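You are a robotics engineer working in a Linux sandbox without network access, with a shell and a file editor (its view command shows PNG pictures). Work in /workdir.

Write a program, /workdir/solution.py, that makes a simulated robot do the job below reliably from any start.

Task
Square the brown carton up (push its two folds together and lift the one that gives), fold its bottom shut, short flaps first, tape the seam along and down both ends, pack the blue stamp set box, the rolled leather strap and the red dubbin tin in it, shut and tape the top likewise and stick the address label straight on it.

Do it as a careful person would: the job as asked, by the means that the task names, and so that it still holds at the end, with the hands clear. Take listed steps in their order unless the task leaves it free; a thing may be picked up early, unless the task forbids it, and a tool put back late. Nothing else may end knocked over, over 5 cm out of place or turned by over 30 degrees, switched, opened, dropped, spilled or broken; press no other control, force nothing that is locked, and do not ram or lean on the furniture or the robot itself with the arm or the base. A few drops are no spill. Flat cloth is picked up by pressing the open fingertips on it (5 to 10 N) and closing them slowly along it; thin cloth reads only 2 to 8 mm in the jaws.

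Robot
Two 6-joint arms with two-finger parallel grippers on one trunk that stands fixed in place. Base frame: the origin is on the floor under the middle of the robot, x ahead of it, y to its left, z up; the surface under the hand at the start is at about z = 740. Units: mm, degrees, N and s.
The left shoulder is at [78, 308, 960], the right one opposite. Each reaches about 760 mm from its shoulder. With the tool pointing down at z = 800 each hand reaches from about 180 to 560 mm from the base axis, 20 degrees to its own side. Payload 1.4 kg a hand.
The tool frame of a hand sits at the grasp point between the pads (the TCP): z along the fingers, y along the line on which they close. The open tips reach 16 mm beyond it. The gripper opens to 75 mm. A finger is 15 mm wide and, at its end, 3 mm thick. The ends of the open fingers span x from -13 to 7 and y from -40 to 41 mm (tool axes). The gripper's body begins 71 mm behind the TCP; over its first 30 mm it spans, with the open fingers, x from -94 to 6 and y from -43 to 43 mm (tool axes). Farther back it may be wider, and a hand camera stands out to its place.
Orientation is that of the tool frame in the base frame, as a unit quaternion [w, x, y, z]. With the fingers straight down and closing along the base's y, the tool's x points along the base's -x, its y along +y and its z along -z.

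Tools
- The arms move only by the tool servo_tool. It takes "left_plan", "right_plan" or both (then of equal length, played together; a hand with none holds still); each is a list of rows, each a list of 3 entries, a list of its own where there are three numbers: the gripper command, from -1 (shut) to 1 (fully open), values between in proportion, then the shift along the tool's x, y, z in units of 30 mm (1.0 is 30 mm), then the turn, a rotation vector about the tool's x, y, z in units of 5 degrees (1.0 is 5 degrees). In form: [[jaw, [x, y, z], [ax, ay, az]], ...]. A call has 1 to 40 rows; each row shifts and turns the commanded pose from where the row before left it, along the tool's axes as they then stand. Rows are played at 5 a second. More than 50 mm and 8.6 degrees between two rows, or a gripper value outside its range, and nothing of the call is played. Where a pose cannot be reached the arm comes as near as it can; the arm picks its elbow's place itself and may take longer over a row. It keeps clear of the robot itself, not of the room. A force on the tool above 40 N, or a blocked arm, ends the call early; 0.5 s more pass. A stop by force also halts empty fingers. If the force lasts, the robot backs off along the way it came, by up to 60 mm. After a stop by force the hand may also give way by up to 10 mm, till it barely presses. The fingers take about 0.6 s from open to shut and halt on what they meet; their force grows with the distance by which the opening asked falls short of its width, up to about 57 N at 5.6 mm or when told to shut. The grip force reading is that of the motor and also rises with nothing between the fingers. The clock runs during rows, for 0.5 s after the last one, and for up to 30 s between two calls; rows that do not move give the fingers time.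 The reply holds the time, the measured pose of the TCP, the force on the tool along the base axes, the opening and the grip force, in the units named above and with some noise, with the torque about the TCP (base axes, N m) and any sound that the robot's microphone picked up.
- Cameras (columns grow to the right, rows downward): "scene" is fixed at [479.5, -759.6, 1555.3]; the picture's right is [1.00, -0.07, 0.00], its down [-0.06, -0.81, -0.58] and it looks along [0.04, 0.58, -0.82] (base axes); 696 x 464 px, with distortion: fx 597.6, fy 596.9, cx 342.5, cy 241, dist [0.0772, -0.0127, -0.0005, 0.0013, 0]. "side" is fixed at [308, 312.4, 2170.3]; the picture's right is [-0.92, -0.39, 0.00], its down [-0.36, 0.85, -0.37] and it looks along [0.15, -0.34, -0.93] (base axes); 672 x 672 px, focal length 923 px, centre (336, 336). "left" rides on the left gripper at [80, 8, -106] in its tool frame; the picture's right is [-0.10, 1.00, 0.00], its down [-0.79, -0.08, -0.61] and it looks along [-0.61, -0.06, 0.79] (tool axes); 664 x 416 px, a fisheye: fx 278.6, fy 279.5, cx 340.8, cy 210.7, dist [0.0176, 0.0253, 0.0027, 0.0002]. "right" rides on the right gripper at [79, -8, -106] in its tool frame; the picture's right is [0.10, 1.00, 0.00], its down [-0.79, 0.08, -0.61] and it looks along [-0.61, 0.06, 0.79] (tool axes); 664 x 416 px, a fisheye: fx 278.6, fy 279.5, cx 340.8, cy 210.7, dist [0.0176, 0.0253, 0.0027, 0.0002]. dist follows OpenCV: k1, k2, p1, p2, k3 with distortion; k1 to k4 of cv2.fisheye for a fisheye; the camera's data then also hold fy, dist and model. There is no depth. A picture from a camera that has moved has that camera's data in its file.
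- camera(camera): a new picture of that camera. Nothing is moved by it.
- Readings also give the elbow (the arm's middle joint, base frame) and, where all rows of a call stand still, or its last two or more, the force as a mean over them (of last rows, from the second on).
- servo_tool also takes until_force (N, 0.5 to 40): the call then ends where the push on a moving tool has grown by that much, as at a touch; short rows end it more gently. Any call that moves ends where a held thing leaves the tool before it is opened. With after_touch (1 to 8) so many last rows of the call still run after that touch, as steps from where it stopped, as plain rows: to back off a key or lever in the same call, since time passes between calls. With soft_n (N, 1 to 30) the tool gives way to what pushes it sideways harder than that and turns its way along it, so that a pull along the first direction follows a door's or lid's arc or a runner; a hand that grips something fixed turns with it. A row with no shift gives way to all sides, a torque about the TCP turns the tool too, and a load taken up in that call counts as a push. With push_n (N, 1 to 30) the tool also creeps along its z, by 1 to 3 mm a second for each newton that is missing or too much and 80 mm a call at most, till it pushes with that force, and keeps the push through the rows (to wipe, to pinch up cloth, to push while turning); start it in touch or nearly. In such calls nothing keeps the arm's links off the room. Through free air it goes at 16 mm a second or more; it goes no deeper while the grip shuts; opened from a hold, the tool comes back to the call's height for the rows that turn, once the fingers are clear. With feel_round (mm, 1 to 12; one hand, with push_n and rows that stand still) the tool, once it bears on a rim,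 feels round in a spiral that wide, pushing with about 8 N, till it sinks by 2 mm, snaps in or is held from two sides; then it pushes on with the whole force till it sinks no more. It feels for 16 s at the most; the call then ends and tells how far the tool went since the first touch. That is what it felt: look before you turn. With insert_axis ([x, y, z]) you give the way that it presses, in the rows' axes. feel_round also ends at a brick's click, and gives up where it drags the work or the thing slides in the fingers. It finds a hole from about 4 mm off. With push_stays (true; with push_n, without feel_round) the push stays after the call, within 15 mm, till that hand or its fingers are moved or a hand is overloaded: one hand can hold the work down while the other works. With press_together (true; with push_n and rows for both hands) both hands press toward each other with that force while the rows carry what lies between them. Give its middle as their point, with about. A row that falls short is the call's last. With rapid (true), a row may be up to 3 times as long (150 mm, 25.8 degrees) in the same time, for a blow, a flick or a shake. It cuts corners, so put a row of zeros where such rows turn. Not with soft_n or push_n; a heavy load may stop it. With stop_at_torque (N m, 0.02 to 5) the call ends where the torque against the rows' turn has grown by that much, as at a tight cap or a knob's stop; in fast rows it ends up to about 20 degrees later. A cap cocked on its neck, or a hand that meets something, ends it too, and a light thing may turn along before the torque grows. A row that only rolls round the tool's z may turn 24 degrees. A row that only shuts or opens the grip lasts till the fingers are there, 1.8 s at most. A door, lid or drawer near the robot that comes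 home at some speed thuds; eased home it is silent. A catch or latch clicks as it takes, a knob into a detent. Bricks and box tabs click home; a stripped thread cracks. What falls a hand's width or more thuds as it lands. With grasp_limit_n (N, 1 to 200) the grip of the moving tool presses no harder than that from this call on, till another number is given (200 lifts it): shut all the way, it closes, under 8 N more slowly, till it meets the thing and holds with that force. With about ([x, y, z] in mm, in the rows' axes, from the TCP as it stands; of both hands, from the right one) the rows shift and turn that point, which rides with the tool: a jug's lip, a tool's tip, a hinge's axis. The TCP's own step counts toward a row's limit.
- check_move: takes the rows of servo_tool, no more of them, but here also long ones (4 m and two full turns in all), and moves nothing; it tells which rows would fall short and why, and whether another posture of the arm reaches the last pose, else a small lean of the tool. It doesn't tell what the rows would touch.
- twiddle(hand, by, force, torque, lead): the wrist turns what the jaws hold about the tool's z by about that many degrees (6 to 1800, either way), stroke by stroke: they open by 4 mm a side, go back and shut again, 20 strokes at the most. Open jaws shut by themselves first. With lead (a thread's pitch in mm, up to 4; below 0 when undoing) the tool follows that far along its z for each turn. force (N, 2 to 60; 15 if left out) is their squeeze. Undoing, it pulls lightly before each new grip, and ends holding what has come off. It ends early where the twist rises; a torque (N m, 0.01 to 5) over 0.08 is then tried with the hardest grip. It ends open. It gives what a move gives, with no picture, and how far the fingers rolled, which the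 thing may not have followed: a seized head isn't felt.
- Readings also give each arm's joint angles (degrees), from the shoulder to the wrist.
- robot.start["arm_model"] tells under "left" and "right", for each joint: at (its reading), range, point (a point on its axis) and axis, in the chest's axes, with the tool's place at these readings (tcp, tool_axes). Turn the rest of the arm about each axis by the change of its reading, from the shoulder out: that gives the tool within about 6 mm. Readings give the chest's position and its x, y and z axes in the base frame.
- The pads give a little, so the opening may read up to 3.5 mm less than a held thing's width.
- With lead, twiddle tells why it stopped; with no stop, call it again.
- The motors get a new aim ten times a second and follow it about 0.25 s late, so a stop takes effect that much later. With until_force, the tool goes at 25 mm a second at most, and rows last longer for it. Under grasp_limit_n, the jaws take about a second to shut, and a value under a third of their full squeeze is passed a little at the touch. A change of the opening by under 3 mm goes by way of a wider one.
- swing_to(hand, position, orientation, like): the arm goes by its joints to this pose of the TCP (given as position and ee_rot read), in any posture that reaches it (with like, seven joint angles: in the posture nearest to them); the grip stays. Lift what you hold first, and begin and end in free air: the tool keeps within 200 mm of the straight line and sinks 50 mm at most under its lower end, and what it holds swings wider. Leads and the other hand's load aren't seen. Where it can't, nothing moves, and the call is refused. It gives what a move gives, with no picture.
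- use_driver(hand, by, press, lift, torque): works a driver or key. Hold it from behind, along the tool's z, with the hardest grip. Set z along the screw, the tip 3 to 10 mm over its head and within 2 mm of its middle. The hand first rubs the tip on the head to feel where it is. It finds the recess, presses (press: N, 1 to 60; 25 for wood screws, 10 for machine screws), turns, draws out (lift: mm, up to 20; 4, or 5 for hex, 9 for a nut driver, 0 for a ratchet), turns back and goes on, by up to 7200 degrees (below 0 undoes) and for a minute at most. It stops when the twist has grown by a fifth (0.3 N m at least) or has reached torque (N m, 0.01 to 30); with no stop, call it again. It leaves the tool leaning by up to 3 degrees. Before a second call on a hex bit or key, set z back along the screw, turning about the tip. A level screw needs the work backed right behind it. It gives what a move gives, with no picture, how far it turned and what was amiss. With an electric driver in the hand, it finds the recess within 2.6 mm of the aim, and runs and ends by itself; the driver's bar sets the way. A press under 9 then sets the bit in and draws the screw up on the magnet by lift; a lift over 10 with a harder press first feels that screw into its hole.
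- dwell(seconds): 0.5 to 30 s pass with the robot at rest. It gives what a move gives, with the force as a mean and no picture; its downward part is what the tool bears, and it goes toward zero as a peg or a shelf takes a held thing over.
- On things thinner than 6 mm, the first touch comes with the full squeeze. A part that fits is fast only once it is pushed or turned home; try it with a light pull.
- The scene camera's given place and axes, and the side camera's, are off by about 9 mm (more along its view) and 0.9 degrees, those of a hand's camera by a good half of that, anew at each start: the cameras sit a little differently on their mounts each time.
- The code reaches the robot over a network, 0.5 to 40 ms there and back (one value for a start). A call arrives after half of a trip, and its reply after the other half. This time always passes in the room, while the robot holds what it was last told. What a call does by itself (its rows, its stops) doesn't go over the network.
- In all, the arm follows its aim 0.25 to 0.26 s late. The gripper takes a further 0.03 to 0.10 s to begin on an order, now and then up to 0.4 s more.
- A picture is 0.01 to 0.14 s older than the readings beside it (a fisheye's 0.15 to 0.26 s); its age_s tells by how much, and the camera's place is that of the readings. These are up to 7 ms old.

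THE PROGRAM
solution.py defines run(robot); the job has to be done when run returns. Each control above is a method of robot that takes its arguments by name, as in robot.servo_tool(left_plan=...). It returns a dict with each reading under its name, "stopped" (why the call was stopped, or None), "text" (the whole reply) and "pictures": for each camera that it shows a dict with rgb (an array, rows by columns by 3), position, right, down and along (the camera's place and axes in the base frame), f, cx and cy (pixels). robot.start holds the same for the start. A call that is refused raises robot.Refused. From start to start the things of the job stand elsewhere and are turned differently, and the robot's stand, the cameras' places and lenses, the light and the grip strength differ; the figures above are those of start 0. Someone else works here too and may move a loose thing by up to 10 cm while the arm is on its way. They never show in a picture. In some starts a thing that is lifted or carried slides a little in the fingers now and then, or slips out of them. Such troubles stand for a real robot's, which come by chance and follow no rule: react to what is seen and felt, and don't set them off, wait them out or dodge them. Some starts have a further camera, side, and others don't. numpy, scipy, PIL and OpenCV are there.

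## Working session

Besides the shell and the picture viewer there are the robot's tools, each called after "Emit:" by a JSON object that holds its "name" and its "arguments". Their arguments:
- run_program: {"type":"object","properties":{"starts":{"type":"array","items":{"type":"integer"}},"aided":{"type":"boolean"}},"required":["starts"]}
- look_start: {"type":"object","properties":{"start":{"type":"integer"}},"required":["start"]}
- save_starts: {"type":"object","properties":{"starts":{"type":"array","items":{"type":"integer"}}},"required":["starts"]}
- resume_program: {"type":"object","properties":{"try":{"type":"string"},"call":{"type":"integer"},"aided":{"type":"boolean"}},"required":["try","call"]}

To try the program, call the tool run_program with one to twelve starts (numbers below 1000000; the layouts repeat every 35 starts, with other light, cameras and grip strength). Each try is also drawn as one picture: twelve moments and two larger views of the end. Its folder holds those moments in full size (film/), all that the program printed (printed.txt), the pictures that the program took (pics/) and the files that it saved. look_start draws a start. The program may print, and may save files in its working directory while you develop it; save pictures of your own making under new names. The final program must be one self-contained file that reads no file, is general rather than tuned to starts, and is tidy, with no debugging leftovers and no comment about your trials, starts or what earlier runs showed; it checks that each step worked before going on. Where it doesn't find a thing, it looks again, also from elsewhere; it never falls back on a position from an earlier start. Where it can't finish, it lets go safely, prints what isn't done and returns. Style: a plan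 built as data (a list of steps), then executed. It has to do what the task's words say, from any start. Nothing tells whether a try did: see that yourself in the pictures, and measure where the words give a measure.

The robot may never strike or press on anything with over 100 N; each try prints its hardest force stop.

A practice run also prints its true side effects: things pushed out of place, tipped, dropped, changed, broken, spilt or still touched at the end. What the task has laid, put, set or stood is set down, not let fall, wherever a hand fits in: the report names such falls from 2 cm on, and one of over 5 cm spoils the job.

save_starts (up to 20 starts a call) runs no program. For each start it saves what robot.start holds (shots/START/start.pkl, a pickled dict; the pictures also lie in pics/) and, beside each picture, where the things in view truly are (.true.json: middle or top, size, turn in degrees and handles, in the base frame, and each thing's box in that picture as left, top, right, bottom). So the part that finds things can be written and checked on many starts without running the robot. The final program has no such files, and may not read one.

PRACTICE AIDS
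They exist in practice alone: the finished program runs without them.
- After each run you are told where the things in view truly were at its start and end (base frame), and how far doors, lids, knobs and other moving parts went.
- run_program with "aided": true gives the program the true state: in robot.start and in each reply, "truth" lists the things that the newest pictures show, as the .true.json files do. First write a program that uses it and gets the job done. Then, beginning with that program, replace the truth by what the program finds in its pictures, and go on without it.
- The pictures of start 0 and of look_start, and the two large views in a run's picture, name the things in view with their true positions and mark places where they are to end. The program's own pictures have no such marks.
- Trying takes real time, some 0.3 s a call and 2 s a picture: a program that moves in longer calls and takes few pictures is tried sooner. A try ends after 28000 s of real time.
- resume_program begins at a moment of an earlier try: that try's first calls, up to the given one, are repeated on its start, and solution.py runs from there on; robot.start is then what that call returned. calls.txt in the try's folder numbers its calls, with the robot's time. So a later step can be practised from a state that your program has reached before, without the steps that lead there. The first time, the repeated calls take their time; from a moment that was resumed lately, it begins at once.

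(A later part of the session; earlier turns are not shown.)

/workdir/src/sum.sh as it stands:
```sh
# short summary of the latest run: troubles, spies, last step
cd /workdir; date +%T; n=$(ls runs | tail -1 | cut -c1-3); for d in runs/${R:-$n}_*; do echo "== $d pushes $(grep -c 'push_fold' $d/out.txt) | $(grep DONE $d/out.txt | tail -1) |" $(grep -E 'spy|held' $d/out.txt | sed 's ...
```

Emit:
{"name": "run_program", "arguments": {"starts": [28,19,23,7,8,9], "aided": true}}

```text
start 28: the simulator could not run this start; take another

start 19: the program ran to its end; ended at 527 s after 348 calls; force stops 0; side effects: none; picture: runs/072_start19/film.png
truly, at the start (base frame, mm): brown carton middle [527.0, -202.0, 742.0], turned -107.0 degrees; blue stamp set box middle [514.0, 73.0, 762.0], turned -83.0 degrees; brown carton inside top [484.0, -189.0, 828.0], turned -107.0 degrees; rolled leather strap middle [421.0, 104.0, 760.0], turned -83.0 degrees; red dubbin tin middle [432.0, 19.0, 764.0], turned -83.0 degrees; address label middle [624.0, 72.0, 815.0], turned -92.0 degrees; brown carton back bottom flap middle [386.0, -336.0, 752.0], turned to 0.0 degrees (shut 90.0, open 0.0); brown carton front bottom flap middle [437.0, -174.0, 742.0], turned to 0.0 degrees (shut 90.0, open 0.0); brown carton left bottom flap middle [451.0, -142.0, 749.0], turned to 0.0 degrees (shut 90.0, open 0.0); brown carton right bottom flap middle [380.0, -371.0, 745.0], turned to -0.0 degrees (shut 90.0, open 0.0); brown carton back wall middle [476.0, -364.0, 752.0], turned to 178.0 degrees (shut 90.0, open 0.0); brown carton left wall middle [537.0, -169.0, 749.0], turned to 2.0 degrees (shut 90.0, open 0.0); brown carton back top flap middle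 [566.0, -392.0, 752.0], turned to 0.0 degrees (shut 90.0, open 0.0); brown carton front top flap middle [616.0, -230.0, 742.0], turned to 0.0 degrees (shut 90.0, open 0.0); brown carton left top flap middle [623.0, -196.0, 749.0], turned to 0.0 degrees (shut 90.0, open 0.0); prize tray middle [468.0, 67.0, 746.0], turned -83.0 degrees
truly, at the end (base frame, mm): brown carton middle [540.0, -237.0, 792.0], turned -63.0 degrees; blue stamp set box middle [514.0, 73.0, 762.0], turned -83.0 degrees; brown carton inside top [463.0, -276.0, 748.0], turned -63.0 degrees; rolled leather strap middle [421.0, 104.0, 760.0], turned -83.0 degrees; red dubbin tin middle [432.0, 19.0, 764.0], turned -83.0 degrees; address label middle [624.0, 72.0, 815.0], turned -92.0 degrees; brown carton back top flap middle [388.0, -320.0, 886.0], turned to 0.5 degrees (shut 90.0, open 0.0); brown carton back wall middle [388.0, -320.0, 792.0], turned to 92.2 degrees (shut 90.0, open 0.0); brown carton right top flap middle [519.0, -386.0, 882.0], turned to 1.4 degrees (shut 90.0, open 0.0); red tape gun middle [414.0, -564.0, 769.0], turned 42.0 degrees; brown carton right wall middle [519.0, -387.0, 792.0], turned to 87.8 degrees (shut 90.0, open 0.0); brown carton back bottom flap middle [427.0, -301.0, 742.0], turned to 90.0 degrees (shut 90.0, open 0.0); brown carton left top flap middle [410.0, -170.0, 882.0], turned to 0.3 degrees (shut 90.0, open 0.0); brown carton right bottom flap middle [498.0, -349.0, 745.0], turned to 89.8 degrees (shut 90.0, open 0.0); brown carton front top flap middle [541.0, -237.0, 886.0], turned to -0.4 degrees (shut 90.0, open 0.0); brown carton left wall middle [409.0, -170.0, 792.0], turned to 87.8 degrees (shut 90.0, open 0.0)
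truly, parts that move: brown carton back bottom flap turns from 90 (shut) to 0 (open) degrees: 0 at the start, 0 to 90.3 on the way, 90 at the end; brown carton front bottom flap turns from 90 (shut) to 0 (open) degrees: 0 at the start, 0 to 90.3 on the way, 90 at the end; brown carton left bottom flap turns from 90 (shut) to 0 (open) degrees: 0 at the start, 0 to 93.3 on the way, 89.8 at the end; brown carton right bottom flap turns from 90 (shut) to 0 (open) degrees: -0 at the start, -0 to 103.3 on the way, 89.8 at the end; brown carton back wall turns from 90 (shut) to 0 (open) degrees: 178 at the start, 45 to 178 on the way, 92.2 at the end; brown carton left wall turns from 90 (shut) to 0 (open) degrees: 2 at the start, 2 to 135 on the way, 87.8 at the end; brown carton back top flap turns from 90 (shut) to 0 (open) degrees: 0 at the start, -1.9 to 3.7 on the way, 0.5 at the end; brown carton front top flap turns from 90 (shut) to 0 (open) degrees: 0 at the start, -0.8 to 4.5 on the way, -0.4 at the end

start 23: the program ran to its end; ended at 1061 s after 669 calls; force stops 0; side effects: none; picture: runs/072_start23/film.png
truly, at the start (base frame, mm): brown carton middle [529.0, -81.0, 742.0], turned -97.0 degrees; blue stamp set box middle [519.0, 160.0, 762.0], turned -83.0 degrees; brown carton inside top [485.0, -76.0, 828.0], turned -97.0 degrees; rolled leather strap middle [426.0, 193.0, 760.0], turned -83.0 degrees; red dubbin tin middle [437.0, 107.0, 764.0], turned -83.0 degrees; address label middle [666.0, 140.0, 815.0], turned -114.0 degrees; brown carton back bottom flap middle [415.0, -238.0, 752.0], turned to 0.0 degrees (shut 90.0, open 0.0); brown carton front bottom flap middle [436.0, -70.0, 742.0], turned to 0.0 degrees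 (shut 90.0, open 0.0); brown carton left bottom flap middle [444.0, -35.0, 749.0], turned to 0.0 degrees (shut 90.0, open 0.0); brown carton right bottom flap middle [415.0, -274.0, 745.0], turned to -0.0 degrees (shut 90.0, open 0.0); prize tray middle [473.0, 155.0, 746.0], turned -83.0 degrees; brown carton back wall middle [509.0, -250.0, 752.0], turned to 178.0 degrees (shut 90.0, open 0.0); brown carton left wall middle [533.0, -46.0, 749.0], turned to 2.0 degrees (shut 90.0, open 0.0); brown carton back top flap middle [602.0, -261.0, 752.0], turned to 0.0 degrees (shut 90.0, open 0.0); brown carton front top flap middle [622.0, -92.0, 742.0], turned to 0.0 degrees (shut 90.0, open 0.0); brown carton left top flap middle [623.0, -57.0, 749.0], turned to 0.0 degrees (shut 90.0, open 0.0)
truly, at the end (base frame, mm): brown carton middle [543.0, -181.0, 792.0], turned -60.0 degrees; address label middle [504.0, -206.0, 845.0], turned -151.0 degrees; brown carton back wall middle [394.0, -270.0, 792.0], turned to 90.6 degrees (shut 90.0, open 0.0); brown carton back top flap middle [431.0, -248.0, 843.0], turned to 89.9 degrees (shut 90.0, open 0.0); brown carton right top flap middle [508.0, -294.0, 839.0], turned to 90.0 degrees (shut 90.0, open 0.0); brown carton right wall middle [530.0, -331.0, 792.0], turned to 89.4 degrees (shut 90.0, open 0.0); brown carton back bottom flap middle [431.0, -248.0, 742.0], turned to 90.0 degrees (shut 90.0, open 0.0); brown carton left top flap middle [430.0, -157.0, 839.0], turned to 90.0 degrees (shut 90.0, open 0.0); brown carton front top flap middle [506.0, -203.0, 843.0], turned to 90.3 degrees (shut 90.0, open 0.0); prize tray middle [473.0, 155.0, 746.0], turned -83.0 degrees; red tape gun middle [593.0, -449.0,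 769.0], turned -14.0 degrees; brown carton left wall middle [407.0, -120.0, 792.0], turned to 89.4 degrees (shut 90.0, open 0.0)
truly, parts that move: brown carton back bottom flap turns from 90 (shut) to 0 (open) degrees: 0 at the start, 0 to 90.3 on the way, 90 at the end; brown carton front bottom flap turns from 90 (shut) to 0 (open) degrees: 0 at the start, 0 to 90.3 on the way, 90 at the end; brown carton left bottom flap turns from 90 (shut) to 0 (open) degrees: 0 at the start, 0 to 95.1 on the way, 89.7 at the end; brown carton right bottom flap turns from 90 (shut) to 0 (open) degrees: -0 at the start, -0 to 102 on the way, 89.7 at the end; brown carton back wall turns from 90 (shut) to 0 (open) degrees: 178 at the start, 45 to 178 on the way, 90.6 at the end; brown carton left wall turns from 90 (shut) to 0 (open) degrees: 2 at the start, 2 to 135 on the way, 89.4 at the end; brown carton back top flap turns from 90 (shut) to 0 (open) degrees: 0 at the start, -2.6 to 90.3 on the way, 89.9 at the end; brown carton front top flap turns from 90 (shut) to 0 (open) degrees: 0 at the start, -4.1 to 90.3 on the way, 90.3 at the end

start 7: the program ran to its end; ended at 1005 s after 632 calls; force stops 0; side effects: none; picture: runs/072_start7/film.png
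truly, at the start (base frame, mm): brown carton middle [481.0, -113.0, 742.0], turned -70.0 degrees; blue stamp set box middle [459.0, 179.0, 762.0], turned -88.0 degrees; brown carton inside top [439.0, -128.0, 828.0], turned -70.0 degrees; rolled leather strap middle [369.0, 219.0, 760.0], turned -88.0 degrees; red dubbin tin middle [372.0, 133.0, 764.0], turned -88.0 degrees; address label middle [632.0, 158.0, 815.0], turned -103.0 degrees; prize tray middle [413.0, 178.0, 746.0], turned -88.0 degrees; brown carton left bottom flap middle [385.0, -111.0, 749.0], turned to 0.0 degrees (shut 90.0, open 0.0); brown carton front bottom flap middle [393.0, -145.0, 742.0], turned to 0.0 degrees (shut 90.0, open 0.0); brown carton left wall middle [470.0, -80.0, 749.0], turned to 2.0 degrees (shut 90.0, open 0.0); brown carton back bottom flap middle [450.0, -305.0, 752.0], turned to 0.0 degrees (shut 90.0, open 0.0); brown carton right bottom flap middle [466.0, -337.0, 745.0], turned to -0.0 degrees (shut 90.0, open 0.0); brown carton back wall middle [539.0, -273.0, 752.0], turned to 178.0 degrees (shut 90.0, open 0.0); brown carton left top flap middle [554.0, -50.0, 749.0], turned to 0.0 degrees (shut 90.0, open 0.0); brown carton front top flap middle [570.0, -82.0, 742.0], turned to 0.0 degrees (shut 90.0, open 0.0); brown carton right wall middle [551.0, -306.0, 745.0], turned to 2.0 degrees (shut 90.0, open 0.0)
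truly, at the end (base frame, mm): brown carton middle [532.0, -170.0, 792.0], turned -63.0 degrees; address label middle [490.0, -191.0, 845.0], turned -154.0 degrees; brown carton back top flap middle [416.0, -230.0, 843.0], turned to 89.9 degrees (shut 90.0, open 0.0); brown carton back wall middle [377.0, -250.0, 792.0], turned to 90.6 degrees (shut 90.0, open 0.0); brown carton right top flap middle [489.0, -280.0, 839.0], turned to 90.0 degrees (shut 90.0, open 0.0); brown carton right wall middle [509.0, -319.0, 792.0], turned to 89.4 degrees (shut 90.0, open 0.0); red tape gun middle [498.0, -534.0, 769.0], turned -11.0 degrees; prize tray middle [413.0, 178.0, 746.0], turned -88.0 degrees; brown carton front top flap middle [493.0, -190.0, 843.0], turned to 90.3 degrees (shut 90.0, open 0.0); brown carton left top flap middle [420.0, -139.0, 839.0], turned to 90.0 degrees (shut 90.0, open 0.0); brown carton left wall middle [400.0, -101.0, 792.0], turned to 89.4 degrees (shut 90.0, open 0.0)
truly, parts that move: brown carton left bottom flap turns from 90 (shut) to 0 (open) degrees: 0 at the start, 0 to 94.2 on the way, 89.7 at the end; brown carton front bottom flap turns from 90 (shut) to 0 (open) degrees: 0 at the start, -1.7 to 90.3 on the way, 90 at the end; brown carton left wall turns from 90 (shut) to 0 (open) degrees: 2 at the start, 2 to 135 on the way, 89.4 at the end; brown carton back bottom flap turns from 90 (shut) to 0 (open) degrees: 0 at the start, -2 to 90.3 on the way, 90 at the end; brown carton right bottom flap turns from 90 (shut) to 0 (open) degrees: -0 at the start, -0 to 104.2 on the way, 89.7 at the end; brown carton back wall turns from 90 (shut) to 0 (open) degrees: 178 at the start, 45 to 178 on the way, 90.6 at the end; brown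 carton left top flap turns from 90 (shut) to 0 (open) degrees: 0 at the start, -1.5 to 92.7 on the way, 90 at the end; brown carton front top flap turns from 90 (shut) to 0 (open) degrees: 0 at the start, -6.8 to 90.3 on the way, 90.3 at the end

start 8: the program ran to its end; ended at 798 s after 470 calls; force stops 2, the hardest at 40 N; side effects: prize carton is still touched; picture: runs/072_start8/film.png
truly, at the start (base frame, mm): brown carton middle [476.0, -83.0, 742.0], turned -89.0 degrees; blue stamp set box middle [472.0, 154.0, 762.0], turned -91.0 degrees; brown carton inside top [431.0, -83.0, 828.0], turned -89.0 degrees; rolled leather strap middle [385.0, 198.0, 760.0], turned -91.0 degrees; red dubbin tin middle [383.0, 112.0, 764.0], turned -91.0 degrees; address label middle [626.0, 178.0, 815.0], turned -92.0 degrees; brown carton front bottom flap middle [382.0, -85.0, 742.0], turned to 0.0 degrees (shut 90.0, open 0.0); prize tray middle [426.0, 154.0, 746.0], turned -91.0 degrees; brown carton left bottom flap middle [385.0, -49.0, 749.0], turned to 0.0 degrees (shut 90.0, open 0.0); brown carton back bottom flap middle [386.0, -254.0, 752.0], turned to 0.0 degrees (shut 90.0, open 0.0); brown carton right bottom flap middle [390.0, -289.0, 745.0], turned to -0.0 degrees (shut 90.0, open 0.0); brown carton left wall middle [475.0, -47.0, 749.0], turned to 2.0 degrees (shut 90.0, open 0.0); brown carton back wall middle [479.0, -252.0, 752.0], turned to 178.0 degrees (shut 90.0, open 0.0); brown carton right wall middle [480.0, -288.0, 745.0], turned to 2.0 degrees (shut 90.0, open 0.0); brown carton left top flap middle [565.0, -46.0, 749.0], turned to 0.0 degrees (shut 90.0, open 0.0); brown carton front top flap middle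 [570.0, -81.0, 742.0], turned to 0.0 degrees (shut 90.0, open 0.0)
truly, at the end (base frame, mm): brown carton middle [178.0, -22.0, 838.0], turned -94.0 degrees; blue stamp set box middle [472.0, 156.0, 762.0], turned -91.0 degrees; brown carton inside top [245.0, -29.0, 909.0], turned -94.0 degrees; rolled leather strap middle [385.0, 201.0, 760.0], turned -91.0 degrees; red dubbin tin middle [384.0, 117.0, 764.0], turned -91.0 degrees; address label middle [626.0, 178.0, 815.0], turned -92.0 degrees; red tape gun middle [414.0, -558.0, 769.0], turned 43.0 degrees; brown carton right wall middle [251.0, -148.0, 864.0], turned to 91.4 degrees (shut 90.0, open 0.0); brown carton left wall middle [269.0, 95.0, 870.0], turned to 91.4 degrees (shut 90.0, open 0.0); brown carton right bottom flap middle [237.0, -105.0, 911.0], turned to 86.2 degrees (shut 90.0, open 0.0); brown carton right top flap middle [280.0, -148.0, 779.0], turned to -0.1 degrees (shut 90.0, open 0.0); brown carton left bottom flap middle [251.0, 52.0, 915.0], turned to 88.5 degrees (shut 90.0, open 0.0); brown carton left top flap middle [298.0, 94.0, 785.0], turned to 0.8 degrees (shut 90.0, open 0.0); prize tray middle [426.0, 157.0, 746.0], turned -91.0 degrees; brown carton back bottom flap middle [284.0, -29.0, 958.0], turned to 51.0 degrees (shut 90.0, open 0.0); brown carton back wall middle [342.0, -31.0, 896.0], turned to 88.6 degrees (shut 90.0, open 0.0)
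truly, parts that move: brown carton front bottom flap turns from 90 (shut) to 0 (open) degrees: 0 at the start, -3.7 to 90.3 on the way, 16.5 at the end; brown carton left bottom flap turns from 90 (shut) to 0 (open) degrees: 0 at the start, 0 to 112.3 on the way, 88.5 at the end; brown carton back bottom flap turns from 90 (shut) to 0 (open) degrees: 0 at the start, 0 to 90.3 on the way, 51 at the end; brown carton right bottom flap turns from 90 (shut) to 0 (open) degrees: -0 at the start, -0.1 to 101.9 on the way, 86.2 at the end; brown carton left wall turns from 90 (shut) to 0 (open) degrees: 2 at the start, 2 to 135 on the way, 91.4 at the end; brown carton back wall turns from 90 (shut) to 0 (open) degrees: 178 at the start, 45 to 178 on the way, 88.6 at the end; brown carton right wall turns from 90 (shut) to 0 (open) degrees: 2 at the start, 2 to 135 on the way, 91.4 at the end; brown carton left top flap turns from 90 (shut) to 0 (open) degrees: 0 at the start, -0.2 to 7 on the way, 0.8 at the end

start 9: the simulator could not run this start; take another
```

```bash
cd /workdir && sed -i "s/grep -E 'spy|held' /grep -E 'spy' /" src/sum.sh && sh src/sum.sh
```

```text
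03:15:10
== runs/072_start19 pushes 2 | DONE 7 stand the carton upright call 308 t=467 | rips 14 0; tape 1,1,1,1,1,1 1,1,1,1,1,1;
5:  see 48 stamp set box 504,67,17 ev 17,76 NO
134:Could not pack the stamp set box: the left hand has no room to work.
137:Could not pack the stamp set box: the left hand has no room to work.
140:Could not pack the stamp set box: the left hand has no room to work.
143:Could not pack the stamp set box: the left hand has no room to work.
146:Could not pack the stamp set box: the left hand has no room to work.
149:FAIL 343 Failed('gave up') ['require:25']
== runs/072_start23 pushes 2 | DONE 19 take the hands clear call 669 t=1061 | rips 12 0; tape 1,1,1,1,1,1 1,1,1,1,1,1; p 166; p 67; p 82; rips 13 0; tape 1,1,1,1,1,1 1,1,1,1,1,1; label 0.97 -2,-2,1,0,0,-1;
242:Could not tape the top: the carton has slid out of reach.
== runs/072_start28 pushes 0 |  |
== runs/072_start7 pushes 2 | DONE 19 take the hands clear call 632 t=1005 | rips 13 0; tape 1,1,1,1,1,1 1,1,1,1,1,1; p 181; p 76; p 58; rips 12 0; tape 1,1,1,1,1,1 1,1,1,1,1,1; label 0.97 -1,-4,1,0,0,0;
== runs/072_start8 pushes 6 | DONE 4 fold the bottom shut call 236 t=354 |
12:    61 STOP stopped in row 4 (right hand): the force on the tool passed its limit at 40 N (the readings are from after the stop); the commanded pos
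14:Could not square the carton up: the move was stopped: stopped in row 4 (right hand): the force on the tool passed its limit at 40 N (the readings a
27:    92 STOP stopped in row 11 (left hand): the force on the tool passed its limit at 40 N (the readings are from after the stop); the commanded pos
29:Could not square the carton up: the move was stopped: stopped in row 11 (left hand): the force on the tool passed its limit at 40 N (the readings a
32:  see 105 carton 479,-200,9,85,-4,4,3,2 ev 20 NO | 476,-136,742 y-80 t0 lw=17
125:Could not tape the bottom: the roller is caught on the edge.
131:  see 302 carton 472,-259,28,1,55,89,49,87 ev 6 NO | 329,-135,876 y-71 t90 babf=53 fbf=13 lbf=87 lw=87
150:Could not tape the bottom: the tape has not taken.
== runs/072_start9 pushes 0 |  |
```

```bash
cd /workdir && wc -l src/*.py && ls runs 2>/dev/null | tail -5; ls
```

```text
   224 src/a_geo.py
    47 src/b_cam.py
    17 src/build.py
   295 src/c_rig.py
   115 src/d_cal.py
    60 src/dry.py
    27 src/dry_extra.py
   245 src/e_see.py
    10 src/ed.py
   434 src/f_job.py
   396 src/g_job.py
    78 src/h_plan.py
    20 src/lib.py
    15 src/mont.py
    22 src/o1.py
    17 src/o2.py
    12 src/o3.py
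    16 src/o4.py
    15 src/o5.py
     8 src/o6.py
    22 src/opt.py
    20 src/show.py
    11 src/t1.py
    12 src/t2.py
    28 src/t3.py
    10 src/t4.py
     7 src/t5.py
    23 src/t6.py
    12 src/t7.py
    26 src/t_cal.py
    30 src/t_col.py
    15 src/t_col2.py
     6 src/t_gun.py
     9 src/t_hand.py
    17 src/t_lay.py
    24 src/t_orth.py
    24 src/t_see.py
     8 src/tp.py
     5 src/x_hand.py
    19 src/x_lab.py
    23 src/x_lab2.py
    22 src/x_self.py
    16 src/x_slip.py
    15 src/x_sq.py
     5 src/x_top.py
    88 src/z_dev.py
  2570 total
072_start23
072_start28
072_start7
072_start8
072_start9
dev
pics
runs
shots
solution.py
src
start0
v
```

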